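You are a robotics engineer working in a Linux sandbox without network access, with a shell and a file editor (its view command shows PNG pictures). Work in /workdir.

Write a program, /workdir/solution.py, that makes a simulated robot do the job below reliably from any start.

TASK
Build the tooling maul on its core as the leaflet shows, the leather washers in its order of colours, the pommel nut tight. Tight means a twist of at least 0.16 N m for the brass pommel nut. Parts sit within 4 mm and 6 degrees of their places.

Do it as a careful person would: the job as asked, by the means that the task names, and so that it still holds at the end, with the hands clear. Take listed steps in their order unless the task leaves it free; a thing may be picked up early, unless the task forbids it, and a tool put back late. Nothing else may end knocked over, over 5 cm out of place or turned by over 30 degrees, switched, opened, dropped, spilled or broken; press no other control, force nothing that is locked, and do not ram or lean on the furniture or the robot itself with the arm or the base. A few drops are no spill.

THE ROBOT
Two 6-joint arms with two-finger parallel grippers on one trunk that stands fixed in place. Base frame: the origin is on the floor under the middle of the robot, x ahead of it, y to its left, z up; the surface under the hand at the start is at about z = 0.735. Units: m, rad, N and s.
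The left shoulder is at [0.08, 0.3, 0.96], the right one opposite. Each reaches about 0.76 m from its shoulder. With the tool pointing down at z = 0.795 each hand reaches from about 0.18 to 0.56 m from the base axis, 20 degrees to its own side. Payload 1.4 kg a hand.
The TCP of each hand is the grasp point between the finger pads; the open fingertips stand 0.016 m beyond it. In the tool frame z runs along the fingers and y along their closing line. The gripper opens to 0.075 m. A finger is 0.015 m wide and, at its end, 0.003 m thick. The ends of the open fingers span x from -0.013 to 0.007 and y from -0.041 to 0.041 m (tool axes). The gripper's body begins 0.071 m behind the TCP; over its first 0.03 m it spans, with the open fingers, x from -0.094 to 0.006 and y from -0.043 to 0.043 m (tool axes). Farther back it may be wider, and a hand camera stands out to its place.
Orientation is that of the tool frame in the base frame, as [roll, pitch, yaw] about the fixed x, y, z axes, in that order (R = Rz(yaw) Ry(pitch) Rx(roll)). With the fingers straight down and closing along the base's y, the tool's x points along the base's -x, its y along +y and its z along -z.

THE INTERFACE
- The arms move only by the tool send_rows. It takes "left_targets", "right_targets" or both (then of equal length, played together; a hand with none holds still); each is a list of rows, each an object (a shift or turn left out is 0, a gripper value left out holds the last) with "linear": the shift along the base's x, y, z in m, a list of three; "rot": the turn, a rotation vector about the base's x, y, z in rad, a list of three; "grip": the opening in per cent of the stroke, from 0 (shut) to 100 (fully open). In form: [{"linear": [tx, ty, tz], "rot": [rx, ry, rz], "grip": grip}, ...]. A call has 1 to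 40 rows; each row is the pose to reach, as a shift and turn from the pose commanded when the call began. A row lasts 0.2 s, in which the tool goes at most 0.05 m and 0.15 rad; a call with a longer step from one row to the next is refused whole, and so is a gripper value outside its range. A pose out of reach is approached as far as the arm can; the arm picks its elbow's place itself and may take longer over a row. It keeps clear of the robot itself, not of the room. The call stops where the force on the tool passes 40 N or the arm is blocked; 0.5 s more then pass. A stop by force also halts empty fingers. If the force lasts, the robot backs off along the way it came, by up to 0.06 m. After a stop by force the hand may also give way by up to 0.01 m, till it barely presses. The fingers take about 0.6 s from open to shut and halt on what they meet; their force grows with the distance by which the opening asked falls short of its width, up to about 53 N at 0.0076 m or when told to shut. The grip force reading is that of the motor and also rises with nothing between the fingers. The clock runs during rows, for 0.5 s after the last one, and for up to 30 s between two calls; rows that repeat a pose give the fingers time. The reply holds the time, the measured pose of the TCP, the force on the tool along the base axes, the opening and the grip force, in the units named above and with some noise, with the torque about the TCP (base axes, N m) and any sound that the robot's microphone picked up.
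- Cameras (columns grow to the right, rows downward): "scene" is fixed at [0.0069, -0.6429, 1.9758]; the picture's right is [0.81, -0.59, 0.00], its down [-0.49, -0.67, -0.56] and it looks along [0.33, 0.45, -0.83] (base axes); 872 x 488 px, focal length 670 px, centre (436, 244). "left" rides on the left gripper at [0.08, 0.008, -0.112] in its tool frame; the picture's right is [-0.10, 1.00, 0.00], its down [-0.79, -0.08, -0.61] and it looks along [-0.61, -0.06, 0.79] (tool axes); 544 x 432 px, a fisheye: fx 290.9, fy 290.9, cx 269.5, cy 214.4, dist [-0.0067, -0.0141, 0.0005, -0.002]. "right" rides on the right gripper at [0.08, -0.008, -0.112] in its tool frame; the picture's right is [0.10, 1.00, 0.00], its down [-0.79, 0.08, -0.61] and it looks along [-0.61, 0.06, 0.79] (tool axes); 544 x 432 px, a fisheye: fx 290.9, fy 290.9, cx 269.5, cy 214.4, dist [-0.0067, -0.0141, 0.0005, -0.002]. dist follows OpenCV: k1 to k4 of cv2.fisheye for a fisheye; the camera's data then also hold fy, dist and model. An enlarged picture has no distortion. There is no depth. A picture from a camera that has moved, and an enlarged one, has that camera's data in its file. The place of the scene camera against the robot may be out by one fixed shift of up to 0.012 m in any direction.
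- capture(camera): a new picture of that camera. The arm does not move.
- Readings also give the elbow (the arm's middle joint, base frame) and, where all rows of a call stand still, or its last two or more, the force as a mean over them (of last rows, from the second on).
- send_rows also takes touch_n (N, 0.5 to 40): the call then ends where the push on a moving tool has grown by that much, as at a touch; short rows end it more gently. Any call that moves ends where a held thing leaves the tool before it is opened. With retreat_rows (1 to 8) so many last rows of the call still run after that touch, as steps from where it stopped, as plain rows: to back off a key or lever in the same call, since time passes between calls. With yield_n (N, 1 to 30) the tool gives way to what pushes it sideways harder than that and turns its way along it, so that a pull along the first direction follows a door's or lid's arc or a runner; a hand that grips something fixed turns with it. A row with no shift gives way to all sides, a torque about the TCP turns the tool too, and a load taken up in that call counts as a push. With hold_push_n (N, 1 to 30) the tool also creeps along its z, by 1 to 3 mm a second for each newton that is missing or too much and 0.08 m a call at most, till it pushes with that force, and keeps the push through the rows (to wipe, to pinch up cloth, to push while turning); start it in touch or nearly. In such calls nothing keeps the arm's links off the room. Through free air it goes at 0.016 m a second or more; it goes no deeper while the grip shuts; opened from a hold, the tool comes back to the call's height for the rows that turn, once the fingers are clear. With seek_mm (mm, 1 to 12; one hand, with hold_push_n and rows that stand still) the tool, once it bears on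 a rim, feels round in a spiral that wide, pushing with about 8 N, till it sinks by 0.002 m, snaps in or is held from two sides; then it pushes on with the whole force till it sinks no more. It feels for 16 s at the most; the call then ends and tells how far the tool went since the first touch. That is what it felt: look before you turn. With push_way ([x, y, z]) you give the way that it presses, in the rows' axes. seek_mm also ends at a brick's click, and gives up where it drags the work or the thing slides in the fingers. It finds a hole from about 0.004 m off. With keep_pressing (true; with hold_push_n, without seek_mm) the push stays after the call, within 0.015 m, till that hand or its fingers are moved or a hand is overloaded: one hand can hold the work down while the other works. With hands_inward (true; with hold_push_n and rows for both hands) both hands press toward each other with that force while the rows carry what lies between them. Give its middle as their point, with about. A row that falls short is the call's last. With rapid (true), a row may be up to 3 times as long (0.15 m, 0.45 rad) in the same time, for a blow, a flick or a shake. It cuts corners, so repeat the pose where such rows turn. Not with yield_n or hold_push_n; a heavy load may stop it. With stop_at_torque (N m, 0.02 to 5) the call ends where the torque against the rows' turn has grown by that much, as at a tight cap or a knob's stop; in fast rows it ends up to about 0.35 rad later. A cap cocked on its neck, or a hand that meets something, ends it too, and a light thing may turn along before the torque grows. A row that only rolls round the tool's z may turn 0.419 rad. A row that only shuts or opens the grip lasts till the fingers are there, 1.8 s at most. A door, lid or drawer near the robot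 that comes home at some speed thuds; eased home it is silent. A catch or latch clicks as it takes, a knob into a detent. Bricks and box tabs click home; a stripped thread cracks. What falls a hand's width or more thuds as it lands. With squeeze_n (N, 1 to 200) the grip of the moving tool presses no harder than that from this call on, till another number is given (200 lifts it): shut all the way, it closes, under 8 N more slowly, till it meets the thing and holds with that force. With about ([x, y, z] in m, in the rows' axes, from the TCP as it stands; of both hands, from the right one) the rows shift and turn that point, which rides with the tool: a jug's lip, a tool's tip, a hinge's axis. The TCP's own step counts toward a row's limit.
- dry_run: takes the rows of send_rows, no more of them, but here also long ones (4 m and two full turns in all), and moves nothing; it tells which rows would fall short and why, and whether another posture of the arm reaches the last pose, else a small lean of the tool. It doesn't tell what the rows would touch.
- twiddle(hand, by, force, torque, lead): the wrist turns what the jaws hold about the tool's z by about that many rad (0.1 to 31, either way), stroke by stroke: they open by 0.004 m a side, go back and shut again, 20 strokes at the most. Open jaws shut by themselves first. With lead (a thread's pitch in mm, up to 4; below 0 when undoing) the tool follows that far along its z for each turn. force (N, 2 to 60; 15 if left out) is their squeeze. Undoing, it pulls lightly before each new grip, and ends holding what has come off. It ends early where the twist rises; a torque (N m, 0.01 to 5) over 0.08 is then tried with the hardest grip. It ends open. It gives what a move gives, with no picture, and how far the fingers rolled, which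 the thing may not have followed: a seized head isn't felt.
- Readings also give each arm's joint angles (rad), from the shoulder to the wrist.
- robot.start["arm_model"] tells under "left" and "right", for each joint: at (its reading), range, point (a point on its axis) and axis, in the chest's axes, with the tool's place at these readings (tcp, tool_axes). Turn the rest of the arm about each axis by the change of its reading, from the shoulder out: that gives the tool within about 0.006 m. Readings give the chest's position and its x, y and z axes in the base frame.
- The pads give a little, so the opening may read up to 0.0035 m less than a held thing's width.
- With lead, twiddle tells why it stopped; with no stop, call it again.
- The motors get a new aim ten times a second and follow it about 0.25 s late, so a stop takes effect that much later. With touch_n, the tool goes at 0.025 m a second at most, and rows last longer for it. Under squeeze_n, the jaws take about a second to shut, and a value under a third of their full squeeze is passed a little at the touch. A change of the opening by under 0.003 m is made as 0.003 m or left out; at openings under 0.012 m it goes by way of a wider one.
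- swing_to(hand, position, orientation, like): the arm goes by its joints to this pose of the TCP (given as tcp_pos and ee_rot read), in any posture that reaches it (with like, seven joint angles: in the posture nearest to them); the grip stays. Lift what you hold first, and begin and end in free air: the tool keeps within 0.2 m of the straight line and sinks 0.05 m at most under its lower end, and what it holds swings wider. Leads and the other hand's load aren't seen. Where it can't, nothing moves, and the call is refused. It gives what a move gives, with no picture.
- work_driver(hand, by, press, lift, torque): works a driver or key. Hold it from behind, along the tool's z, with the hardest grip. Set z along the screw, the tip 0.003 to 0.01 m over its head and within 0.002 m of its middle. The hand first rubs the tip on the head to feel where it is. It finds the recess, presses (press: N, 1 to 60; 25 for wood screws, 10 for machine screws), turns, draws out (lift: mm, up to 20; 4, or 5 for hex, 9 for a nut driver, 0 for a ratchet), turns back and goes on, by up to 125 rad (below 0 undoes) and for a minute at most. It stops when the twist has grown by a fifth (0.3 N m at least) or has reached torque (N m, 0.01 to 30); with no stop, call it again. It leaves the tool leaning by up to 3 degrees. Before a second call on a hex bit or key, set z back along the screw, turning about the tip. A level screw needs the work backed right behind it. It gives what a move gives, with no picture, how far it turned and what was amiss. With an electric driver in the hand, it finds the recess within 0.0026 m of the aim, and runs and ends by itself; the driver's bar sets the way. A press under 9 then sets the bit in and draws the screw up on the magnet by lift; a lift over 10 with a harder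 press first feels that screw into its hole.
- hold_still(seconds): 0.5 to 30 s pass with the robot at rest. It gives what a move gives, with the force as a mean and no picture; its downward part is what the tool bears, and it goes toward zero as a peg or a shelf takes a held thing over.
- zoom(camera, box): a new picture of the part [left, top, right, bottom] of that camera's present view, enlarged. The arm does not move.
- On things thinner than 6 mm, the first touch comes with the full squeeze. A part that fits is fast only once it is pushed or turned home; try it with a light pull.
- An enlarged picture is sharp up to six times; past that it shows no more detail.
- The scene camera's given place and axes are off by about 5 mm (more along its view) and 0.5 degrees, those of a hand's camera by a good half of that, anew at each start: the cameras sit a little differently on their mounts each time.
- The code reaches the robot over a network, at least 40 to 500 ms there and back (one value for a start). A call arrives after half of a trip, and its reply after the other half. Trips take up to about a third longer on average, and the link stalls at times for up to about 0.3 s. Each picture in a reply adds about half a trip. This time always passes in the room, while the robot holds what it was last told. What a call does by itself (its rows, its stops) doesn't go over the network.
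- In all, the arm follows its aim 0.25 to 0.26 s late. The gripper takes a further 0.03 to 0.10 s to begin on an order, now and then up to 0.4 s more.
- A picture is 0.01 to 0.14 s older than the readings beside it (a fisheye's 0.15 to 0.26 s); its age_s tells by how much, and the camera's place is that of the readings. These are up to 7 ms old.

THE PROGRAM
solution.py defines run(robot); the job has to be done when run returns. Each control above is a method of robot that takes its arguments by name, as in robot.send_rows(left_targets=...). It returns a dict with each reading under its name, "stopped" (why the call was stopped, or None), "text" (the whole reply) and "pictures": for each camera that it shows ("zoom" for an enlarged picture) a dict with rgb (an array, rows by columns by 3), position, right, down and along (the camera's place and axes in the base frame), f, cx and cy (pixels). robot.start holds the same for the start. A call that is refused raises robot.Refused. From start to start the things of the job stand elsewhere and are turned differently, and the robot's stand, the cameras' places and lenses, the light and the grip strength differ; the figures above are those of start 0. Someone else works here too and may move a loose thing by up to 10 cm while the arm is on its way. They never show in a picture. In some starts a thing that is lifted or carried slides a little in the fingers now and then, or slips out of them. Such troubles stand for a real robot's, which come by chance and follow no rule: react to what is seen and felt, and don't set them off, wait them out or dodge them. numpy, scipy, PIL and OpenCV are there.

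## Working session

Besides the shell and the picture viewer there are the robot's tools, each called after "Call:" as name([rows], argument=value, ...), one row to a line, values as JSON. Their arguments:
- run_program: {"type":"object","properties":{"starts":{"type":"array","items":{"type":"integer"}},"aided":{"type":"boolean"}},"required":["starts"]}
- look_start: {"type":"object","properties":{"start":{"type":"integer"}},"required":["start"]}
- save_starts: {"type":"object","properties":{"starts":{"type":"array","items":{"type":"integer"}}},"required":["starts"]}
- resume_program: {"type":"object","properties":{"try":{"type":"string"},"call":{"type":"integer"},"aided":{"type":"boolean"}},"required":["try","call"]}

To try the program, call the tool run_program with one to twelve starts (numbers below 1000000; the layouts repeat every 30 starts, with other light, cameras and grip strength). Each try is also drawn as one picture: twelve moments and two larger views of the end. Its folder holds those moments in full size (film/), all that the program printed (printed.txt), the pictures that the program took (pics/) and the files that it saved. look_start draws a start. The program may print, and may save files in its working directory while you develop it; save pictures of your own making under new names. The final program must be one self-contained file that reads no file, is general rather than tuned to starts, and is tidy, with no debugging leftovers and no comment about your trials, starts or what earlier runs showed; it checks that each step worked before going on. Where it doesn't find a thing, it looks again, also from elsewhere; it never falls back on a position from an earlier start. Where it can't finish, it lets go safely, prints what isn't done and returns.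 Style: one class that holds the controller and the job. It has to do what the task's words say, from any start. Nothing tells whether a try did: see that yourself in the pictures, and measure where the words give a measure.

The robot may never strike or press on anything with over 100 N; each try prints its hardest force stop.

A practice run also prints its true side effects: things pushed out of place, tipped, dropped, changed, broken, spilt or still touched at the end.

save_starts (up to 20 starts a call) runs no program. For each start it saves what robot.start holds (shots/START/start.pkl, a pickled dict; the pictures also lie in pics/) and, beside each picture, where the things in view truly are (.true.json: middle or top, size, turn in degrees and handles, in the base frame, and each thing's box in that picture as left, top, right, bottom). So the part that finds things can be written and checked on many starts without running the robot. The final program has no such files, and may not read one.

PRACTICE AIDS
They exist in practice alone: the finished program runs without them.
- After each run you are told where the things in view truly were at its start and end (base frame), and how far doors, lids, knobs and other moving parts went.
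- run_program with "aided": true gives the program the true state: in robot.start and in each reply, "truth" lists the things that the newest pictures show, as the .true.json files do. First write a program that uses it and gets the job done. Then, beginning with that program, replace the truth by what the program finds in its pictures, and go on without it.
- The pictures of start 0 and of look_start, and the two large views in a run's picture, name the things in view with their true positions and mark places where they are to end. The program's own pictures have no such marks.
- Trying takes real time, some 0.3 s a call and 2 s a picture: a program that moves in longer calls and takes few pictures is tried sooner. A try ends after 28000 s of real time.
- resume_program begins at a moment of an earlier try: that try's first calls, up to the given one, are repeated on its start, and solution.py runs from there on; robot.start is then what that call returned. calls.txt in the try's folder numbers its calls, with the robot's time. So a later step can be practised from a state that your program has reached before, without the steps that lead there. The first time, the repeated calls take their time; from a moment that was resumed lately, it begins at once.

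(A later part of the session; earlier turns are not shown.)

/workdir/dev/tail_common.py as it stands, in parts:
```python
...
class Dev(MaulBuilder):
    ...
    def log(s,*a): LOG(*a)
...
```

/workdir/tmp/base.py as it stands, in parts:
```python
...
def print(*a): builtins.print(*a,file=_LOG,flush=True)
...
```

```bash
cd /workdir && cat src/g_core.py src/h_main.py dev/tail_common.py dev/t_all.py dev/lib.py
```

```text
    # ---- putting on the core

    def seen_core(self, arm, height):
        """Where the core's axis is at this height over its tip, as this arm makes it out."""
        return self.core(height) + arm.core_shift

    def on_core(self, arm, height):
        """The tool's pose that has the held part upright on the core, its foot at this height over the tip."""
        return seat(self.seen_core(arm, height + arm.load.form.foot), UP, bearing(arm, self.core(0))) @ arm.load.hold

    def outward(self, arm):
        return unit((self.core(0) - arm.points[0]) * [1, 1, 0])

    def sight_core(self, arm, view):
        """Corrects how far to the side the arm makes out the core's end. Tells whether that shows."""
        heights = np.linspace(max(self.stack_top() - self.core(0)[2] + 0.003, -0.038), -0.002, 32)[:, None]
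        axis, side = self.seen_core(arm, 0) + heights * UP, unit(np.cross(UP, self.core(0) - view.pos))
        radii = np.interp(heights, *CORE_RADII)
        points, tangents = np.vstack([axis - radii * side, axis + radii * side]), np.tile(UP, (64, 1))
        shift = slide(view, [(points, tangents)], 0.006, 0.0004)[1][0] @ side
        for reach in (0.001, 0.0006):
            step, score = snap([find_edges(view, points + shift * side, tangents, [side], reach)], [0.01])
            shift += step[0]
        self.debug_core(view, points + shift * side, shift, score)
        if score > 0.17:
            arm.core_shift = arm.core_shift + shift * side
        return score > 0.17

    def gauge(self, arm, part):
        """How far off the arm makes out the core's tip, by a part on top of the stack; None if that is not seen there."""
        seen = Rec(**{**vars(part), "centre": part.centre + arm.core_shift})
        others = [(seen.centre + by * UP, UP) for by in (-0.004, 0.004)]
        if not self.look_again(arm, seen, 0.005, others) or seen.score < 0.4 or angle(seen.axis, UP) > 0.1:
            return None
        off = seen.centre + seen.axis * (self.core(0) - part.centre)[2] - self.seen_core(arm, 0)
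        self.log("gauge", off * 1e3, off @ self.outward(arm) * 1e3, arm.core_shift @ self.outward(arm) * 1e3)
        return off if length(off[:2]) < 0.008 and abs(off[2]) < (0.0045 if part.kind == "washer" else 0.007) else None

    def line_up(self, arm):
        """Brings the held part upright over the core's tip."""
        part = arm.load
        for _ in range(6):
            self.settle(arm, self.on_core(arm, 0.011), 0.0008)
            low, high = self.seen_core(arm, -0.035), self.carried(arm).centre + part.form.top * UP
            view = self.zoom(arm, (low + high) / 2, max(length(high - low) / 2, part.form.radius) + 0.008)
            self.check_hold(arm, view)
            if not view or not self.sight_core(arm, view):
                raise Trouble("the core is not where it was")
            miss = (part.centre - part.form.foot * part.axis - self.seen_core(arm, 0.011)) * [1, 1, 0.4]
            self.log("line up", miss * 1e3, arm.core_shift * 1e3, arm.lead[0] * 1e3)
            if length(miss) < 0.0011 and angle(part.axis, UP) < 0.035:
                return
        raise Trouble(f"could not line the {part.name} up with the core")

    def depth_on_core(self, arm):
        """How far the held part has gone over the core's tip, less how far the tip has pushed it aside."""
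        part = Rec(**vars(self.carried(arm)))
        upright = self.look_again(arm, part, 0.006, swung(part, self.pose(arm))) and angle(part.axis, UP) < 0.2
        off = self.seen_core(arm, part.form.foot) - part.centre
        self.log("depth", off[2] * 1e3, upright, -off @ self.outward(arm) * 1e3)
        return off[2] - max(length(off[:2]) - 0.0015, 0) if upright else -1

    def lower_on_tip(self, arm):
        """Lowers the part that is lined up. Tells whether it went over the tip."""
        self.move(arm, [backed(self.on_core(arm, -0.002), 0.0005), self.on_core(arm, -0.0095)], step=0.002)
        return self.depth_on_core(arm) > 0.004

    def enter(self, arm):
        """Takes the held part to the core and puts it over the tip; if it catches, a little farther out, then nearer."""
        part = arm.load
        self.travel(arm, self.over_core(arm, part.form, part.hold))
        self.check_hold(arm)
        off = self.gauge(arm, self.built[-1]) if self.built else None
        if off is not None:
            arm.core_shift = arm.core_shift + 0.6 * off
        for farther in (0, 0.002, -0.004, 0.002):
            arm.core_shift = arm.core_shift + farther * self.outward(arm)
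            self.line_up(arm)
            if self.start_nut(arm) if part.kind == "nut" else self.lower_on_tip(arm):
                return
            self.move(arm, [shifted(self.pose(arm), UP * 0.025)], step=0.005)
            self.travel(arm, self.over_core(arm, part.form, part.hold))
            self.check_hold(arm)
        raise Trouble(f"the {part.name} did not go on the core")

    def on_stack(self, arm, part):
        """Whether a part has come down on top of the stack; if in doubt, the hand looks again from elsewhere."""
        part.centre, part.axis = np.r_[self.stand.centre[:2], self.stack_top() + part.form.foot], UP
        off = self.gauge(arm, part)
        if off is None:
            out = length((self.core(0) - arm.points[0])[:2])
            self.travel(arm, self.station(arm, bearing(arm, self.core(0)), out - 0.09, part.centre[2] + 0.08, 0.7))
            off = self.gauge(arm, part)
        if off is not None and part.kind != "head":
            arm.core_shift = arm.core_shift + 0.6 * off * UP
        return off is not None

    def thread(self, arm):
        """Takes the part that is on the tip down as far as the hand can go, and lets it slide home."""
        part = arm.load
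        balls = apply(part.hold, HAND_BALLS[:, :3]) + UP * part.form.foot
        over = length(balls[:, :2]) < HAND_BALLS[:, 3] + 0.009
        lowest = (0.008 + HAND_BALLS[over, 3] - balls[over, 2]).max(initial=self.stack_top() - self.core(0)[2] + 0.003)
        self.log("lowest", lowest)
        if lowest < -0.012:
            self.send(arm, [self.on_core(arm, lowest)], step=0.01, touch_n=15)
        self.let_go(arm)
        self.move(arm, [shifted(backed(self.pose(arm), 0.07), UP * 0.02)], step=0.02)
        if not self.on_stack(arm, part):
            self.log("NOTE not seen on stack")
            if not self.built or self.gauge(arm, self.built[-1]) is not None:
                raise Trouble(f"the {part.name} is not on the stack")
        self.built.append(part)

    # ---- the nut

    def start_nut(self, arm):
        """Presses the nut that is lined up lightly on the tip, and turns it back, then forward. Tells whether it is on."""
        self.move(arm, [backed(self.on_core(arm, -0.001), 0.0005), pressing(self.on_core(arm, -NUT_MOUTH), 0.008)], step=0.002)
        if self.depth_on_core(arm) < 0:
            return False
        centre, hold = self.seen_core(arm, arm.load.form.foot - NUT_MOUTH), pressing(arm.load.hold, 0.003)
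        first, last = sweep(arm, centre, hold)
        arm.lead = np.zeros((2, 3))
        self.move(arm, arc(hold, [centre, centre], [heading(self.pose(arm)), first]), step=0.04)
        self.send(arm, arc(hold, [centre, centre], [first, last]), step=0.04, stop_at_torque=TWIST)
        return self.depth_on_core(arm) > 0.0025 or self.withstands_pull(arm)

    def withstands_pull(self, arm):
        """Whether the held part stays where it is under a light pull upward."""
        before = self.pose(arm)
        self.move(arm, [pressing(before, -0.016)], step=0.004)
        rise = self.pose(arm)[2, 3] - before[2, 3]
        self.log("NOTE pull", rise)
        self.move(arm, [before], step=0.004)
        return rise < 0.004

    def leave_nut(self, arm):
        self.built.append(self.let_go(arm))
        self.move(arm, [above(self.pose(arm), 0.04)], step=0.015)

    def find_nut(self, arm):
        """Where the nut stands on the core, as this arm makes it out."""
        nut = Rec(**vars(self.built[-1]))
        if not self.look_again(arm, nut, 0.006) or angle(nut.axis, UP) > 0.1:
            raise Trouble("the nut does not stand on the core")
        self.built[-1].centre = nut.centre
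        return nut.centre

    def screw_down(self):
        """Turns the nut stroke by stroke, till it is down on the washers and has twice stopped the hand by its twist."""
        nut, opening = self.built[-1], TURNING_GRIP.opening
        holds = planned_hold(nut.form, TURNING_GRIP, np.radians([50, 55, 60, 65]))
        arm, hold = max(((arm, hold) for arm in self.arms for hold in holds),
                        key=lambda way: np.subtract(*sweep(way[0], nut.centre, way[1])))
        first, last = sweep(arm, nut.centre, hold)
        self.log("SCREW", arm.name, np.degrees([first, last]), np.degrees(angle(hold[:3, 2], -UP)))
        self.park_both()
        self.grip(arm, opening)
        self.travel(arm, seat(nut.centre + UP * 0.03, UP, last) @ hold)
        self.move(arm, [seat(self.find_nut(arm), UP, last) @ hold], step=0.01)
        end, drift = self.find_nut(arm), None
        advance = PITCH * (first - last) / (2 * np.pi)
        heights, stops = [], 0
        for _ in range(int(0.02 / advance)):
            self.move(arm, arc(hold, [nut.centre] * 2, [heading(self.pose(arm)), first]), step=0.04)
            centre = self.find_nut(arm)
            drift = end - centre if drift is None else drift
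            heights.append(centre[2])
            down = centre[2] - nut.form.foot - self.stack_top() + nut.form.foot + nut.form.top - arm.core_shift[2] < 0.005
            self.move(arm, [seat(centre, UP, first) @ hold])
            self.grip(arm, 0, squeeze_n=TURNING_GRIP.squeeze)
            stopped = self.send(arm, arc(hold, [centre, centre + drift - advance * UP], [first, last]), step=0.04, stop_at_torque=TWIST)
            self.log("STROKE", len(heights), (centre - self.core(0)) * 1e3, down, stopped, first - heading(self.pose(arm)), self.last[arm.name + "_wrist_torque"])
            self.send(arm, [self.pose(arm)], opening, rest=3)
            stops = stops + 1 if stopped and "torque" in stopped else 0
            if down and stops >= 2:
                self.move(arm, [above(self.pose(arm), 0.04)], step=0.015)
                return
        raise Trouble("the nut did not come tight")
    # ---- the job

    def recover(self):
        """Frees both hands after a setback. A part that is on the core, or has fallen on it, stays there."""
        for arm in self.arms:
            part = arm.load and self.carried(arm)
            off = part and part.centre - self.seen_core(arm, part.form.foot)
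            if part and self.holds(arm, part):
                if length(off[:2]) > 0.012 or off[2] > -0.004:
                    self.put_down(arm)
                else:
                    self.leave_on_core(arm)
                continue
            arm.load, arm.lead = None, np.zeros((2, 3))
            self.send(arm, [self.pose(arm)], max(arm.opening + 0.01, 0.045), rest=3)
            low = self.mat_z + 0.09 - self.pose(arm)[2, 3]
            if low > 0:
                self.send(arm, [above(self.pose(arm), low)], step=0.015)
            if part and length(off[:2]) < 0.04 and self.landed(arm, part):
                self.built.append(part)

    def landed(self, arm, part):
        """Whether a part that fell near the core has gone on it."""
        if part.kind != "nut":
            return self.on_stack(arm, part)
        part.centre, part.axis = self.seen_core(arm, part.form.foot - NUT_MOUTH), UP
        return self.look_again(arm, part, 0.005) and part.score > 0.42 and angle(part.axis, UP) < 0.1

    def leave_on_core(self, arm):
        if arm.load.kind == "nut":
            self.leave_nut(arm)
        else:
            self.thread(arm)

    def advance(self):
        """Does the next step of the leaflet."""
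        if len(self.built) == len(LEAFLET):
            self.screw_down()
            self.tight = True
            return
        arm = self.fetch(LEAFLET[len(self.built)])
        self.enter(arm)
        self.leave_on_core(arm)

    def build(self):
        while not self.tight:
            try:
                if self.setbacks:
                    self.recover()
                self.advance()
                self.setbacks = 0
                self.debug_built()
            except Trouble as trouble:
                self.log("TROUBLE", trouble)
                self.setbacks += 1
                if self.setbacks > 7:
                    raise
        self.park_both()

# ======== DEV ========
import pickle, time, traceback, builtins
np.set_printoptions(precision=4,suppress=True,linewidth=220)
_LOG=open('log.txt','w'); RECS=[]
def LOG(*a):
    builtins.print(*[round(float(x),4) if isinstance(x,(float,np.floating)) else x for x in a],file=_LOG,flush=True)
def draw(v,items,size=272):
    im=np.clip(v.img,0,255).astype(np.uint8)[:,:,::-1].copy(); k=size/max(im.shape[:2])
    im=cv2.resize(im,None,fx=k,fy=k,interpolation=cv2.INTER_AREA)
    for P,col in items:
        for u in project(v,np.reshape(P,(-1,3))): cv2.circle(im,tuple(int(a) for a in np.clip(u*k-.5,-1e4,1e4)*16),10,col,-1,cv2.LINE_AA,4)
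    return im
def label(im,*lines):
    for i,t in enumerate(lines):
        cv2.putText(im,t,(2,12+13*i),0,.42,(0,0,0),3); cv2.putText(im,t,(2,12+13*i),0,.42,(255,255,255),1)
    return im
def grid(ims,cols,path):
    if not ims: return
    H=max(i.shape[0] for i in ims);W=max(i.shape[1] for i in ims)
    ims=[np.pad(i,((0,H-i.shape[0]),(0,W-i.shape[1]),(0,0))) for i in ims]
    ims+=[ims[0]*0]*(-len(ims)%cols)
    cv2.imwrite(path,np.vstack([np.hstack(ims[i:i+cols]) for i in range(0,len(ims),cols)]))
class Dev(MaulBuilder):
    VERB=True
    def log(s,*a): LOG(*a)
    def pic(s,im):
        if not hasattr(s,'ims'): s.ims=[]
        s.ims.append(im); return len(s.ims)-1
    def flush(s,name,cols=12):
        ims=getattr(s,'ims',[]); n=cols*max(1,1300//getattr(s,'SZ',160))
        for k in range(0,len(ims),n): grid(ims[k:k+n],cols,f'{name}{k//n}.jpg')
        s.ims=[]
    def debug_fit(s,view,kind,name,f,colour,holed):
        ok=f.score>.42 and holed and length(colour-COLOURS[name])<.35; n=-1
        if f.score>.33: n=s.pic(label(draw(view,[(outline(SHAPES[kind],f.centre,f.axis,view.pos,40)[0],(0,255,0) if ok else (0,0,255))],getattr(s,'SZ',160)),f'{len(getattr(s,"ims",[]))} {name} {f.score:.2f} {"H"*int(holed)}'))
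        if n>=0: LOG('fit',n,name,'OK' if ok else '--',f.centre.round(4),f'{f.score:.2f} z{(f.centre[2]-SHAPES[kind].foot-s.mat_z)*1e3:.1f} t{np.degrees(angle(f.axis,UP)):.1f}',colour.round(2),holed)
    def debug_again(s,view,part,f):
        if not view: return LOG('again: no view')
        n=s.pic(label(draw(view,[(in_sight(view,*outline(part.form,f.centre,f.axis,view.pos,60))[0],(0,255,0))],getattr(s,'SZ',160))[::-1,::-1].copy(),f'{len(getattr(s,"ims",[]))} {part.name} {f.score:.2f}'))
        LOG('again',n,part.name,f.centre.round(4),'d',((f.centre-part.centre)*1e3).round(1),np.degrees(angle(f.axis,part.axis)).round(1),'tilt',np.degrees(angle(f.axis,UP)).round(1),round(f.score,2))
    def debug_survey(s):
        LOG('calib',*[np.r_[np.degrees(a.offsets[:6]),a.offsets[6:]*1e3].round(1) for a in s.arms],s.mat_z,len(s.parts),s.stand and s.stand.centre,s.mat and (s.mat.frame[:2,3],s.mat.half),'cpu',round(time.process_time(),1))
    def note(s,r):
        s.last=r
        if r is not s.robot.start: s.calls=getattr(s,'calls',0)+1
        return super().note(r)
    def debug_core(s,view,P,shift,score):
        n=s.pic(label(draw(view,[(P[::3],(255,0,255))],getattr(s,'SZ',160))[::-1,::-1].copy(),f'{len(getattr(s,"ims",[]))} core {score:.2f}'))
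        LOG('core',n,np.round(shift*1e3,2),round(score,2))
    def debug_built(s):
        LOG('BUILT',len(s.built),'call',s.calls,'cpu',round(time.process_time()))
        s.save(f'state{len(s.built)}{"t"*s.tight}.pkl')
    def debug_send(s,arm,stopped):
        if 1:
            RECS.append(dict(call=s.calls,arm=arm.name,q=arm.q,cmd=arm.command,read=arm.read,F=arm.force,M=s.last[arm.name+'_wrist_torque'],load=arm.load and arm.load.kind,stopped=stopped))
            d=difference(arm.read,arm.command)
            if s.VERB or stopped: LOG('  send',s.calls,arm.name[0],s.pose(arm)[:3,3].round(4),'err',(d[0]*1e3).round(1),np.degrees(d[1]).round(1),'F',arm.force,'M',s.last[arm.name+'_wrist_torque'],'w',arm.opening,'t',s.last['time_s'],stopped or '')
        if 'sound' in s.last or 'heard' in s.last['text'] or 'microphone' in s.last['text']: LOG('SOUND',s.last['text'][-300:])
    def save(s,name='state.pkl'):
        d={k:v for k,v in s.__dict__.items() if k not in('robot','ims','last','wide_views')}; d['arms']=s.arms
        pickle.dump(d,open(name,'wb'))
    @classmethod
    def load(c,robot,path):
        s=c.__new__(c); s.__dict__.update(pickle.load(open(path,'rb'))); s.robot=robot; s.note(robot.start); s.setbacks=0; s.tight=False
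        for a in s.arms: a.lead=getattr(a,'lead',np.zeros((2,3))); a.core_shift=getattr(a,'core_shift',np.zeros(3))
        for p in s.parts+s.built+[a.load for a in s.arms if a.load]: p.form=SHAPES[p.kind]
        return s
def guarded(b,f):
    try: f()
    except Exception: LOG(traceback.format_exc()); print('FAILED',len(b.built),traceback.format_exc().strip().split('\n')[-1][-150:])
    b.flush('ids',1920//getattr(b,'SZ',160)); b.save('end.pkl'); pickle.dump(RECS,open('recs.pkl','wb'))
def run(robot):
    b=Dev(robot)
    def job():
        b.find_cameras(); b.survey(); b.flush('survey'); b.save('state0.pkl'); LOG('SAVED at call',b.calls); b.SZ=192
        for p in b.parts: LOG('part',p.name,p.centre,round(np.degrees(angle(p.axis,UP))),p.score)
        b.build()
        LOG('DONE',b.calls)
    guarded(b,job)
import sys,time,pickle,json,glob,os
exec(''.join(open(f).read() for f in sorted(glob.glob('/workdir/src/*.py'))))
exec(open('/workdir/dev/tail_common.py').read().replace("open('log.txt','w')","sys.stdout"))
def truth(s):
    T={}
    for f in glob.glob(f'/workdir/shots/{s%30}/pics/*.true.json'):
        for t in json.load(open(f))['things']: T[tuple(t['centre'])]=t
    return list(T.values())
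def state(run):
    b=MaulBuilder.__new__(MaulBuilder); b.__dict__.update(pickle.load(open(run+'/state.pkl','rb'))); return b
def scatter(x,y,title='',W=300,H=240,cols=None):
    im=np.full((H,W,3),255,np.uint8); x=np.asarray(x,float); y=np.asarray(y,float)
    lo=np.array([min(x.min(),0),min(y.min(),0)]); hi=np.array([max(x.max(),0),max(y.max(),0)]); sp=hi-lo+1e-9
    f=lambda a,b:(int(10+(a-lo[0])/sp[0]*(W-20)),int(H-10-(b-lo[1])/sp[1]*(H-50)))
    cv2.line(im,f(0,lo[1]),f(0,hi[1]),(200,200,200)); cv2.line(im,f(lo[0],0),f(hi[0],0),(200,200,200))
    for i,(a,b) in enumerate(zip(x,y)): cv2.circle(im,f(a,b),2,cols[i] if cols is not None else (200,0,0),-1)
    cv2.putText(im,title,(2,12),0,.42,(0,0,0)); cv2.putText(im,f'x {lo[0]:.3g}..{hi[0]:.3g} y {lo[1]:.3g}..{hi[1]:.3g}',(2,28),0,.42,(0,0,0))
    return im
def load(p):
    b=MaulBuilder.__new__(MaulBuilder); b.__dict__.update(pickle.load(open('/workdir/runs/'+p+'.pkl','rb'))); return b
def zooms(run,b):
    """yields (file, arm, rec, make_view) for each saved zoom"""
    recs=pickle.load(open(f'/workdir/runs/{run}/recs.pkl','rb')); own=[b.arms[r['arm']=='right'] for r in recs]
    cams=np.array([(r['read']@a.mount)[:3,3] for r,a in zip(recs,own)])
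    for f in sorted(glob.glob(f'/workdir/runs/{run}/pics/*_zoom.json'),key=lambda f:int(os.path.basename(f).split('_')[0])):
        j=json.load(open(f)); i=length(cams-j['position']).argmin()
        def make(f=f,j=j,i=i):
            v=b.placed(own[i],{**j,'rgb':cv2.imread(f[:-4]+'png')[:,:,::-1]},recs[i]['q']); return v
        yield f,own[i],recs[i],make
```

```bash
cd /workdir && grep -n -E "^(BUILT|TROUBLE|PICK|PUT|NEW|NOTE)" runs/033_start31/log.txt | tail -14 | cut -c1-150; awk '/^BUILT 13/{f=1} f' runs/033_start31/log.txt | cut -c1-190 | head -90
```

```text
606:BUILT 11 call 574 cpu 80
608:PICK black [ 0.5052 -0.3297  0.7475] right [ 0. 45.] 0.0179 0.6158
647:BUILT 12 call 605 cpu 82
649:PICK burgundy [ 0.5158 -0.1798  0.7475] right [ 0. 45.] 0.0185 0.6359
688:BUILT 13 call 636 cpu 84
690:PICK tan [0.6348 0.2565 0.7473] left [ 0. 45.] 0.0182 0.7434
771:TROUBLE could not line the tan up with the core
772:TROUBLE found no place to put the tan down
773:TROUBLE found no place to put the tan down
774:TROUBLE found no place to put the tan down
775:TROUBLE found no place to put the tan down
776:TROUBLE found no place to put the tan down
777:TROUBLE found no place to put the tan down
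778:TROUBLE found no place to put the tan down
BUILT 13 call 636 cpu 84
  send 637 r [ 0.3379 -0.3566  0.9287] err [ 3.5 -1.  -1.4] [-0.1 -0.3 -0. ] F [ 2.6 -0.6  0.6] M [-0.02, -0.04, -0.02] w 0.0471 t 998.1 
PICK tan [0.6348 0.2565 0.7473] left [ 0. 45.] 0.0182 0.7434
  send 638 l [0.3343 0.3549 0.9287] err [-0.1 -0.8 -1.3] [-0.1 -0.2  0. ] F [-0.1 -0.4  0. ] M [0.0, 0.02, 0.02] w 0.0471 t 1000.0 
  send 639 l [0.6286 0.2583 0.8273] err [1.1 1.  0.9] [-0.   0.3  0. ] F [-4.5  1.1  0.8] M [0.01, 0.06, 0.06] w 0.0471 t 1004.2 
fit 149 tan OK [0.6361 0.2567 0.7494] 0.65 z1.7 t0.3 [0.45 0.97] True
  send 642 l [0.6279 0.2572 0.7767] err [-0.7 -0.   1.3] [-0.2  0.  -0.1] F [-0.3  0.9  2. ] M [0.0, 0.07, 0.01] w 0.0471 t 1008.7 
again 150 tan [0.6347 0.2557 0.7492] d [-1.4 -1.  -0.2] 0.1 tilt 0.2 0.71
  send 644 l [0.6261 0.2555 0.7646] err [-1.1 -0.8  1.3] [-0.2 -0.  -0.3] F [-0.1 -0.3  1.1] M [0.01, 0.02, -0.04] w 0.0471 t 1011.4 
again 151 tan [0.6345 0.2555 0.7491] d [-0.2 -0.1 -0.1] 0.0 tilt 0.2 0.81
hold error [-0.8746 -0.7395  1.4517] [-0.2272 -0.0686  0.0001]
  send 646 l [0.626  0.256  0.7637] err [-1.2 -0.2  0.4] [-0.2 -0.  -0.2] F [-0.8  0.6  1. ] M [-0.03, 0.04, -0.03] w 0.0304 t 1014.2 
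  send 647 l [0.6254 0.2552 0.8052] err [-0.6 -0.9  1.5] [ 0.   0.1 -0.1] F [-1.7  0.4  1.7] M [-0.01, 0.06, -0.02] w 0.0304 t 1017.4 
again 152 tan [0.6338 0.2525 0.7809] d [-0.  -2.8 -8.8] 20.3 tilt 20.2 0.38
hold error [-8.9421  1.5178  5.8408] [  1.3021 -20.2968  -0.2331]
  send 649 l [0.5337 0.0187 1.0339] err [-2.3  1.2 -4.4] [-0.1  0.6 -0.1] F [ 3.2 -0.1  0.8] M [0.0, 0.05, -0.02] w 0.0304 t 1022.6 
again 153 tan [0.5569 0.0071 1.0139] d [10.1 -1.8  0.1] 0.2 tilt 0.8 0.39
again 154 burgundy [0.5501 0.0044 0.9316] d [ 0.2 -0.1 -0.2] 0.4 tilt 0.4 0.55
gauge [-0.0458  0.3166 -0.2299] -0.2017 2.141
  send 652 l [0.5256 0.0175 1.0238] err [-0.9  1.4 -2. ] [-0.   0.6 -0.2] F [ 1.9 -2.1  0.9] M [0.02, 0.05, -0.01] w 0.0304 t 1026.4 
  send 653 l [0.5265 0.0159 1.0271] err [-0.8  0.9 -0.5] [-0.   0.4 -0.1] F [-2.1  0.7 -0.5] M [0.02, 0.06, -0.01] w 0.0304 t 1029.1 
again 155 tan [ 0.5508 -0.001   1.0065] d [ 1.1 -5.3 -0.7] 0.5 tilt 0.9 0.24
core 156 1.19 0.44
line up [-0.8066 -1.3493  0.4595] [ 1.1471 -2.0552  1.8463] [ 0.834  -1.2537  1.7939]
  send 655 l [0.5269 0.0167 1.0282] err [-1.   0.8  0.7] [-0.   0.4 -0.1] F [-0.4  0.8  1.3] M [0.0, 0.04, -0.02] w 0.0304 t 1032.2 
  send 656 l [0.5274 0.0166 1.0236] err [-0.7  0.4 -1.7] [ 0.1  0.4 -0. ] F [-0.8  0.1  0.5] M [0.01, 0.06, -0.03] w 0.0304 t 1034.9 
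  send 657 l [0.5269 0.0166 1.0252] err [-1.  -0.1 -2.1] [ 0.1  0.5 -0. ] F [ 1.3 -1.5  0.5] M [0.01, 0.04, 0.0] w 0.0304 t 1037.5 
again 157 tan [0.5531 0.0016 0.9975] d [ 3.  -3.6 -7.8] 0.4 tilt 0.7 0.39
core 158 0.11 0.47
line up [ 2.4639 -4.1867 -3.4427] [ 1.2052 -1.962   1.8463] [ 0.7921 -0.4061  1.4901]
  send 659 l [0.5226 0.0199 1.0344] err [-2.3 -0.4 -0.7] [-0.1  0.7  0.1] F [ 2.1 -0.4  1.8] M [0.03, 0.05, -0.03] w 0.0304 t 1041.0 
  send 660 l [0.5253 0.0214 1.0332] err [-1.   0.5 -1.1] [-0.1  0.5  0.2] F [-2.3  1.8 -0.2] M [0.0, 0.06, -0.04] w 0.0304 t 1043.6 
  send 661 l [0.5242 0.0203 1.0333] err [-1.   0.1 -1.4] [-0.1  0.5 -0. ] F [ 2.  -1.2  1.4] M [0.03, 0.09, -0.02] w 0.0304 t 1046.2 
again 159 tan [0.5624 0.0055 1.0046] d [11.7  0.1 -1.3] 0.7 tilt 0.6 0.54
core 160 -0.39 0.45
line up [12.0313 -0.0012 -0.6035] [ 0.9949 -2.2901  1.8463] [ 1.1178 -0.4264  1.053 ]
  send 663 l [0.5128 0.0198 1.0355] err [-0.1  0.2 -0. ] [-0.1  0.5 -0.1] F [ 0.6 -1.7  1.5] M [0.0, 0.08, 0.01] w 0.0304 t 1049.6 
  send 664 l [0.5107 0.0198 1.0329] err [-1.4 -0.2 -1.7] [-0.   0.6 -0.2] F [ 2.1 -1.5  1.9] M [0.01, 0.06, -0.03] w 0.0304 t 1052.3 
  send 665 l [0.5117 0.0212 1.0347] err [-1.4  1.  -1.3] [-0.1  0.6 -0.2] F [ 3.  -2.4  1. ] M [0.02, 0.03, 0.0] w 0.0304 t 1054.9 
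  send 666 l [0.512 0.019 1.036] err [-1.2 -0.3  0.3] [-0.1  0.4 -0.3] F [ 1.1 -0.2  2.3] M [-0.01, 0.05, 0.03] w 0.0304 t 1057.5 
  send 667 l [0.5119 0.0209 1.0329] err [-1.1  0.6 -1.4] [-0.1  0.5 -0.1] F [0.9 0.  1.9] M [0.01, 0.06, -0.03] w 0.0304 t 1060.1 
again 161 tan [0.5521 0.0001 1.0038] d [ 1.6 -6.  -0.9] 1.8 tilt 1.7 0.27
core 162 0.96 0.41
line up [-0.3597 -0.1798 -0.5685] [ 1.4848 -1.4665  1.8463] [ 1.1461 -0.5399  1.2589]
  send 669 l [0.5118 0.0207 1.0159] err [-1.6  0.3  0.7] [-0.2  0.4 -0.1] F [-0.2  0.   2.3] M [0.0, 0.03, -0.02] w 0.0304 t 1063.7 
again 163 tan [0.5475 0.0021 0.9907] d [-3.  -3.8  3. ] 0.9 tilt 1.2 0.5
depth 4.3913 True -0.7648
  send 671 l [0.5117 0.0193 1.0416] err [-1.2 -0.8 -0.6] [-0.2  0.2 -0.2] F [ 0.  -0.5 -1.6] M [-0.05, -0.04, -0.04] w 0.0304 t 1066.5 
  send 672 l [0.511  0.0218 1.0465] err [-0.9 -0.  -1.5] [-0.3 -0.1 -0.1] F [-0.6  0.2 -2. ] M [-0.04, -0.05, 0.01] w 0.0304 t 1067.7 
again 164 tan [0.5524 0.0076 1.0129] d [ 2.5  0.6 -5.8] 3.3 tilt 2.5 0.27
  send 674 l [0.5133 0.0192 1.0363] err [-1.9 -0.1  0.6] [-0.2  0.1 -0.2] F [-0.5 -0.3  1.4] M [0.02, 0.06, 0.0] w 0.0304 t 1070.9 
  send 675 l [0.5139 0.0201 1.0337] err [-1.9  0.2 -0.4] [-0.2  0.2 -0.1] F [-0.9 -0.1  2.2] M [0.02, 0.06, 0.0] w 0.0304 t 1073.5 
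again 165 tan [ 0.5573 -0.0054  1.0034] d [  4.6 -10.7  -2.3] 1.0 tilt 0.6 0.53
core 166 0.54 0.5
line up [  4.3644 -11.152   -1.0779] [ 3.4814 -2.0261  1.8463] [ 1.8007  0.0516 -0.3898]
  send 677 l [0.51   0.0322 1.0353] err [-1.   1.1 -0.5] [-0.2  0.5  0.2] F [ 1.5 -1.6  1.2] M [0.01, 0.07, 0.03] w 0.0304 t 1076.9 
  send 678 l [0.51   0.0304 1.0364] err [-0.2  0.4 -0.2] [-0.1  0.5  0. ] F [-0.2  1.1  0.7] M [0.03, 0.06, 0.04] w 0.0304 t 1079.6 
  send 679 l [0.5096 0.0311 1.0353] err [ 0.2  0.6 -1. ] [-0.2  0.5  0.1] F [ 1.3 -0.3  1.6] M [0.06, 0.07, 0.02] w 0.0304 t 1082.2 
again 167 tan [0.5625 0.0046 1.0044] d [ 9.1 -1.1 -0.9] 0.8 tilt 0.7 0.46
core 168 -0.99 0.51
line up [10.1597 -0.2537 -0.6592] [ 2.9362 -2.856   1.8463] [ 0.2777 -0.5046  0.1522]
  send 681 l [0.4982 0.0312 1.0359] err [-1.1  0.4 -0.8] [-0.1  0.7 -0.1] F [ 1.1 -0.7  1.3] M [0.03, 0.08, -0.03] w 0.0304 t 1085.7 
  send 682 l [0.4996 0.0311 1.038 ] err [-0.6  0.2  0.8] [-0.2  0.4  0. ] F [ 0.2 -1.1  1.7] M [-0.02, 0.06, -0.02] w 0.0304 t 1088.3 
again 169 tan [ 0.5549 -0.0034  1.0052] d [ 2.  -7.9 -2.6] 1.0 tilt 0.8 0.47
core 170 -0.41 0.59
line up [ 2.7135 -7.8915 -0.357 ] [ 2.7208 -3.2046  1.8463] [ 1.0718 -0.4172  0.6881]
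  send 684 l [0.4962 0.0381 1.0389] err [-1.2 -0.3  0. ] [0.  0.3 0.1] F [ 0.3 -0.2  2.5] M [0.01, 0.04, -0.01] w 0.0304 t 1091.6 
again 171 tan [0.5531 0.0018 1.0046] d [ 1.  -2.  -2.5] 1.0 tilt 0.7 0.46
core 172 0.35 0.49
line up [ 0.7598 -3.0162 -0.5987] [ 2.9114 -2.9119  1.8463] [ 1.0718 -0.4172  0.6881]
  send 686 l [0.4941 0.0399 1.0389] err [-2.  -0.7 -1.7] [-0.2  0.6 -0.1] F [ 0.6 -0.7  1.8] M [-0.02, 0.08, -0.03] w 0.0304 t 1094.8 
  send 687 l [0.4953 0.0417 1.0417] err [-1.7  0.1  0.2] [-0.2  0.4  0.1] F [ 0.6 -0.3  2.6] M [0.01, 0.09, 0.01] w 0.0304 t 1097.4 
  send 688 l [0.4954 0.0408 1.0403] err [-1.4 -0.2  0.4] [-0.1  0.5 -0. ] F [ 0.2 -0.8  1.9] M [-0.01, 0.05, -0.02] w 0.0304 t 1100.1 
again 173 tan [0.5518 0.0037 1.0047] d [-0.8 -0.7 -2. ] 0.8 tilt 0.7 0.45
core 174 -0.07 0.46
line up [-0.5376 -1.0261 -0.5582] [ 2.8738 -2.9683  1.8463] [ 1.7077  0.0017 -0.0396]
  send 690 l [0.4955 0.0427 1.0405] err [-1.6  1.  -0.6] [-0.2  0.5 -0.1] F [-0.8 -0.1  2.1] M [0.04, 0.03, 0.02] w 0.0304 t 1103.2 
  send 691 l [0.4962 0.0417 1.0409] err [-0.8  0.9 -0.7] [-0.2  0.5 -0.1] F [-1.   0.5  2.3] M [-0.02, 0.06, -0.01] w 0.0304 t 1105.9 
  send 692 l [0.4951 0.0408 1.0414] err [-1.2  0.  -0.4] [-0.1  0.6 -0.2] F [-1.1  0.7  0.6] M [-0.01, 0.05, -0.04] w 0.0304 t 1108.5 
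  send 693 l [0.4955 0.0419 1.0401] err [-1.   0.3 -1.4] [-0.1  0.6 -0.1] F [ 0.4 -0.6  0.8] M [0.0, 0.05, 0.04] w 0.0304 t 1111.2 
again 175 tan [0.5536 0.0038 1.0037] d [ 1.2 -1.1 -1.5] 0.6 tilt 0.5 0.47
core 176 0.31 0.44
line up [ 1.1054 -1.2702 -0.9494] [ 3.0504 -2.7076  1.8463] [ 1.1594 -0.1247  0.4151]
TROUBLE could not line the tan up with the core
TROUBLE found no place to put the tan down
TROUBLE found no place to put the tan down
TROUBLE found no place to put the tan down
TROUBLE found no place to put the tan down
TROUBLE found no place to put the tan down
TROUBLE found no place to put the tan down
```

```bash
cd /workdir && ls runs/033_start31/ | head -50; python3 - <<'E'
import cv2,numpy as np
im=cv2.imread('runs/033_start31/ids2.jpg'); print(im.shape)
cv2.imwrite('tmp/v.png',im[2*192:6*192])
E
grep -n -E "^ *(64[4-9]|65[0-1]) " runs/033_start31/calls.txt | cut -c1-250; sed -n 1,5p runs/033_start31/calls.txt | cut -c1-200
```

```text
calls.txt
end.pkl
film
film.png
ids0.jpg
ids1.jpg
ids2.jpg
log.txt
pics
printed.txt
recs.pkl
solution.py
state0.pkl
state1.pkl
state10.pkl
state11.pkl
state12.pkl
state13.pkl
state2.pkl
state3.pkl
state4.pkl
state5.pkl
state6.pkl
state7.pkl
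state8.pkl
state9.pkl
survey0.jpg
survey1.jpg
(1152, 1920, 3)
644:644 1011.4 s send_rows
645:645 1011.6 s zoom
646:646 1014.2 s send_rows
647:647 1017.4 s send_rows
648:648 1017.7 s zoom
649:649 1022.6 s send_rows
650:650 1023.0 s zoom
651:651 1023.6 s zoom
1 1.9 s send_rows
2 2.2 s zoom
3 4.4 s send_rows
4 4.7 s zoom
5 7.1 s send_rows
```

View /workdir/tmp/v.png

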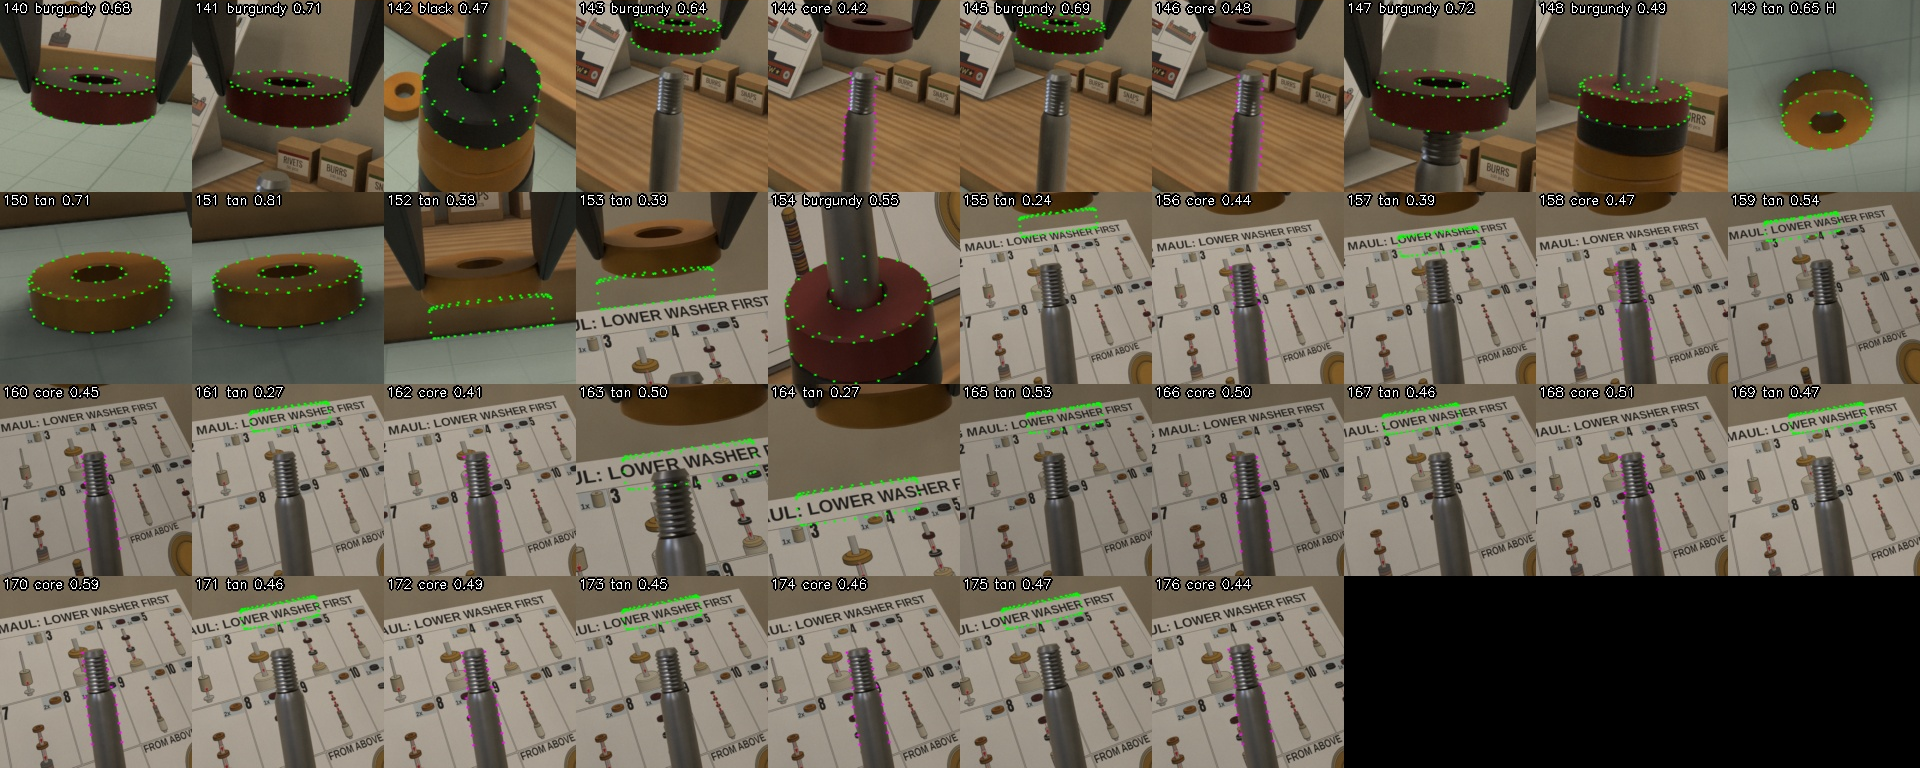

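```bash
cd /workdir && python3 - <<'E'
import re,glob,numpy as np
for f in sorted(glob.glob('runs/03[23]_start*/log.txt')):
    if '033_start31' in f: continue
    sc=[]
    for l in open(f):
        m=re.match(r'again (\d+) (\w+) \[(.*?)\] d \[(.*?)\] ([\d.]+) tilt ([\d.]+) ([\d.]+)',l)
        if m:
            d=np.array(m[4].split(),float); c=np.array(m[3].split(),float)
            if (np.linalg.norm(d)>5.5 or float(m[5])>7 or float(m[7])<.33): print(f[5:16],l.strip()[:120])
E
awk '/^BUILT 7 /{f=1} /^BUILT 8 /{f=0} f' runs/033_start32/log.txt | cut -c1-200 | head -60
```

```text
032_start31 again 105 black [0.5516 0.0047 0.9821] d [ 1.5 -0.7 -1.3] 31.9 tilt 32.5 0.45
032_start31 again 145 black [0.5524 0.009  0.9178] d [-0.1  0.2 -4.4] 0.8 tilt 0.8 0.32
032_start31 again 224 nut [0.5381 0.0011 1.0036] d [-0.6 -0.3 -0.7] 7.7 tilt 3.0 0.49
032_start34 again 14 head [0.4996 0.0054 0.8065] d [-1.3 -0.2  5.6] 0.7 tilt 0.7 0.63
032_start36 again 12 head [ 0.4986 -0.0417  0.8057] d [-3.2  0.5  4.5] 0.8 tilt 0.8 0.72
032_start36 again 145 tan [ 0.5023 -0.0444  0.9085] d [ 0.5 -1.3 -6.3] 0.5 tilt 0.5 0.39
032_start36 again 146 tan [ 0.5    -0.0449  0.9095] d [-1.8 -1.8 -5.3] 1.1 tilt 1.1 0.33
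032_start36 again 152 tan [ 0.5011 -0.0458  0.9019] d [-0.7 -2.7 -4.9] 0.8 tilt 0.8 0.32
032_start36 again 162 tan [ 0.5004 -0.0448  0.9087] d [ 0.2  0.1 -6. ] 0.8 tilt 0.8 0.38
032_start36 again 169 tan [ 0.5016 -0.0406  0.9086] d [ 0.1  2.5 -2.1] 0.8 tilt 0.8 0.26
032_start36 again 181 black [ 0.5017 -0.0414  0.9248] d [ 0.8 -0.1  3.1] 1.0 tilt 1.0 0.3
033_start30 again 45 tan [0.3484 0.2262 0.7438] d [-1.3 -2.8 -5.3] 3.8 tilt 4.0 0.08
033_start30 again 174 tan [ 0.5058 -0.0454  1.0192] d [ 3.7 -4.   1. ] 1.1 tilt 1.1 0.79
033_start30 again 223 nut [ 0.4995 -0.0402  0.9985] d [-5.7  2.1  0.1] 1.0 tilt 0.6 0.63
033_start32 again 75 burgundy [0.5527 0.1084 0.8854] d [ 0.4  0.  -7.1] 0.8 tilt 0.8 0.61
033_start32 again 89 black [0.6656 0.076  0.753 ] d [2.4 3.2 4.6] 0.4 tilt 0.8 0.81
033_start32 again 91 black [0.6671 0.0761 0.7904] d [2.7 1.3 4.7] 1.1 tilt 0.4 0.88
033_start32 again 186 tan [0.5596 0.1138 0.9432] d [  7.3   5.4 -13.3] 1.3 tilt 1.3 0.38
033_start32 again 212 black [0.557  0.112  0.9681] d [ 3.8  1.7 -5.4] 0.8 tilt 0.8 0.44
033_start32 again 219 nut [0.5529 0.104  0.9989] d [-3.3 -6.  -2.8] 0.8 tilt 0.1 0.55
033_start32 again 221 nut [0.5526 0.1079 0.9986] d [ 1.6  5.8 -0.9] 1.3 tilt 0.6 0.61
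033_start33 again 210 nut [0.503  0.0588 0.9981] d [4.4 4.7 0. ] 1.1 tilt 0.7 0.57
BUILT 7 call 431 cpu 65
  send 432 l [0.334  0.3553 0.9283] err [-0.2 -0.2 -1.7] [ 0. -0. -0.] F [3.  0.3 0.9] M [-0.01, 0.02, -0.01] w 0.0479 t 492.6 
PICK burgundy [ 0.397  -0.1624  0.7476] right [ 0. 50.] 0.0172 0.7138
  send 433 r [ 0.335  -0.3546  0.9291] err [ 0.8  1.3 -1. ] [ 0.1  0.2 -0.1] F [ 0.2 -0.2  0.9] M [-0.01, 0.02, 0.01] w 0.0476 t 494.9 
  send 434 r [ 0.3872 -0.165   0.8288] err [-2.   1.   2.8] [ 0.1  0.3 -0.1] F [0.9 0.2 1.7] M [-0.06, -0.03, 0.02] w 0.0476 t 497.5 
fit 69 burgundy OK [ 0.3955 -0.1621  0.7504] 0.70 z2.6 t0.5 [0.75 0.19] True
  send 438 r [ 0.3866 -0.1659  0.7754] err [-1.1 -0.4 -0.4] [-0.2  0.2 -0.3] F [-0.8  0.9  1.8] M [-0.01, 0.01, 0.0] w 0.0476 t 501.6 
  send 439 r [ 0.3875 -0.1651  0.7753] err [-1.2  0.2 -0.8] [-0.1  0.4 -0.1] F [-0.8  0.6  3.3] M [-0.05, 0.04, -0.04] w 0.0476 t 504.0 
again 70 burgundy [ 0.395  -0.1638  0.7509] d [-0.5 -1.7  0.5] 0.1 tilt 0.5 0.82
  send 441 r [ 0.3877 -0.1662  0.7658] err [-0.5  0.6  1.2] [ 0.1  0.3 -0. ] F [ 0.3 -0.1  2.3] M [0.0, 0.05, -0.03] w 0.0476 t 505.9 
again 71 burgundy [ 0.3946 -0.1635  0.7509] d [-0.3  0.3 -0. ] 0.0 tilt 0.5 0.84
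hold error [1.0629 0.2365 1.5708] [0.1983 0.2505 0.0004]
  send 443 r [ 0.3878 -0.1665  0.7654] err [-0.4  0.3  0.8] [-0.   0.4 -0. ] F [0.9 0.1 0.2] M [-0.03, 0.02, 0.01] w 0.0325 t 507.9 
  send 444 r [ 0.3883 -0.166   0.8052] err [-0.7  0.5 -0.6] [-0.1  0.3  0.1] F [-0.2 -0.2  1.9] M [-0.01, 0.05, 0.0] w 0.0325 t 511.2 
again 72 burgundy [ 0.3953 -0.1631  0.7913] d [0.3 0.2 1.1] 0.0 tilt 0.6 0.88
hold error [0.7503 0.1734 0.4862] [0.1621 0.2724 0.0004]
  send 446 r [0.5507 0.1059 1.0426] err [ 5.   3.2 10.8] [ 1.9 -2.  -0.1] F [-7.1 -5.6  0. ] M [0.03, 0.02, -0.02] w 0.0325 t 516.6 
again 73 burgundy [0.5555 0.1094 1.025 ] d [-1.7 -1.7 -4. ] 2.5 tilt 5.2 0.82
again: no view
  send 448 r [0.5418 0.1008 1.0037] err [0. 0. 0.] [0. 0. 0.] F [-0.4 -0.6 -5.6] M [-0.08, 0.09, 0.02] w 0.0304 t 519.1 stopped in row 7 (right hand): the force on the tool passed its limit at 40 N (t
TROUBLE the right arm was stopped: stopped in row 7 (right hand): the force on the tool passed its limit at 40 N (the readings are from after the stop); the commanded pose is now the measured one
  send 449 l [0.3315 0.3537 0.9251] err [-1.7 -1.2 -3.2] [-0.1  0.4 -0.3] F [2.2 0.9 0.8] M [-0.01, 0.03, 0.01] w 0.0577 t 520.5 
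lowest -0.1004
  send 450 r [0.5568 0.1127 1.0005] err [0. 0. 0.] [0. 0. 0.] F [-5.9 -4.9 -1.1] M [0.0, 0.0, 0.0] w 0.0304 t 523.2 stopped in row 5 (right hand): the force on the tool changed by as much as was asked
  send 451 r [0.557  0.1127 1.0009] err [0.2 0.  0.4] [-0.1  0.2  0.1] F [-6.2 -5.7 -2.3] M [0.01, -0.02, 0.02] w 0.0476 t 524.9 
SOUND 724, 0.824, 0.0, 0.815, 0.478, 1.614, 0.072]
right_elbow: [0.2199, -0.158, 1.1391]
right joints allow a turn about the tool's z of: [1.92, -2.094]
chest position: [-0.0001, -0.0001, 0.96]
chest axes: [[1.0, 0.0, 0.0], [0.0, 1.0, 0.0], [0.0, 0.0, 1.0]]
heard: thud
stops so far: 1, the hardest at 40 N
  send 452 r [0.5018 0.0661 1.0132] err [-0.8 -1.8 -8.1] [-1.1  1.2 -0.1] F [4.1 3.2 0.7] M [-0.07, 0.07, 0.0] w 0.0476 t 526.6 
again 74 burgundy [0.5523 0.1097 0.888 ] d [-0.   1.3 -4.5] 0.9 tilt 0.9 0.63
gauge [ 0.0644 -0.223  -4.5083] -0.0929 2.7
  send 454 r [0.4815 0.048  0.9677] err [ 0.7 -1.2 -2.1] [0.1 0.3 0.1] F [-2.6 -1.8  1. ] M [0.03, 0.03, 0.01] w 0.0476 t 528.3 
again 75 burgundy [0.5527 0.1084 0.8854] d [ 0.4  0.  -7.1] 0.8 tilt 0.8 0.61
gauge [ 0.7266 -1.3339 -7.1024] -0.2925 2.7
NOTE not seen on stack
again 76 tan [0.5527 0.1085 0.8854] d [0.4 0.1 0.9] 0.8 tilt 0.8 0.6
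gauge [ 0.775  -1.4246  0.8891] -0.3131 2.7
TROUBLE the burgundy is not on the stack
  send 457 l [0.3287 0.3527 0.9213] err [-2.7 -0.9 -3.8] [-0.1  0.4 -0.2] F [-2.3  0.9 -0.1] M [0.01, 0.01, 0.0] w 0.0679 t 530.5 
  send 458 r [0.4819 0.0467 0.9654] err [ 0.5 -1.3 -2.3] [-0.1  0.4 -0.1] F [ 0.4 -0.3  1.3] M [0.0, -0.02, 0.02] w 0.0574 t 531.9 
  send 459 r [ 0.3352 -0.3564  0.9297] err [ 0.9 -0.7 -0.6] [0.2 0.5 0.4] F [ 2.5 -1.1  0.9] M [0.04, 0.02, -0.01] w 0.0574 t 537.2 
PICK burgundy [ 0.4648 -0.1482  0.7479] left [30. 45.] 0.0189 0.7656
  send 460 l [0.3289 0.353  0.9214] err [-2.5 -0.6 -3.7] [-0.1  0.4 -0.1] F [ 0.4 -0.3  0.4] M [-0.02, 0.05, 0.02] w 0.0473 t 539.9 
  send 461 l [ 0.4539 -0.1448  0.824 ] err [-3.7  1.1 -3.1] [ 0.4  0.4 -0.6] F [-3.4  5.   0.8] M [0.06, 0.1, -0.05] w 0.0473 t 545.8 
fit 77 burgundy OK [ 0.4624 -0.1517  0.7548] 0.64 z7.1 t1.1 [0.83 0.22] True
  send 466 l [ 0.4533 -0.1486  0.7784] err [-2.1  0.2 -2.4] [ 0.9  0.4 -0.4] F [-1.2  0.4  1.4] M [0.06, 0.06, -0.01] w 0.0473 t 550.1 
  send 467 l [ 0.455  -0.1493  0.7816] err [-2.2 -0.2 -1.4] [ 0.8  0.5 -0.3] F [-2.9  4.   1.5] M [0.05, 0.01, -0.03] w 0.0473 t 552.5 
again 78 burgundy [ 0.4626 -0.1503  0.7553] d [0.2 1.4 0.5] 0.0 tilt 1.1 0.76
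  send 469 l [ 0.4557 -0.1484  0.7701] err [-1.7 -0.5 -1.3] [ 0.6  0.3 -0.3] F [ 0.5 -0.2  1.4] M [0.09, 0.02, 0.04] w 0.0473 t 554.4 
again 79 burgundy [ 0.463  -0.1495  0.7553] d [ 0.4  0.8 -0. ] 0.1 tilt 1.0 0.86
hold error [ 0.1715 -1.4802  0.8002] [-0.2291 -0.1442  0.0003]
  send 471 l [ 0.4561 -0.1486  0.7686] err [-1.3 -0.7 -2.8] [ 0.4  0.1 -0.2] F [-0.2  0.2  1.4] M [0.02, 0.05, 0.0] w 0.0315 t 556.5 
  send 472 l [ 0.4551 -0.1482  0.8065] err [-3.1 -0.4 -4.4] [ 0.7  0.5 -0.6] F [ 2.4 -2.9  0. ] M [0.08, 0.01, 0.0] w 0.0315 t 559.6 
again 80 burgundy [ 0.4615 -0.1503  0.7932] d [-1.  -1.   1.6] 0.7 tilt 1.9 0.85
hold error [ 0.7398 -0.336  -0.8176] [ 0.4243 -0.3866 -0.0014]
  send 474 l [0.5418 0.109  1.0292] err [-3.8  0.4 -4.7] [0.3 1.  0.1] F [ 4.8 -2.7  1.8] M [0.02, 0.08, 0.05] w 0.0315 t 564.9 
```

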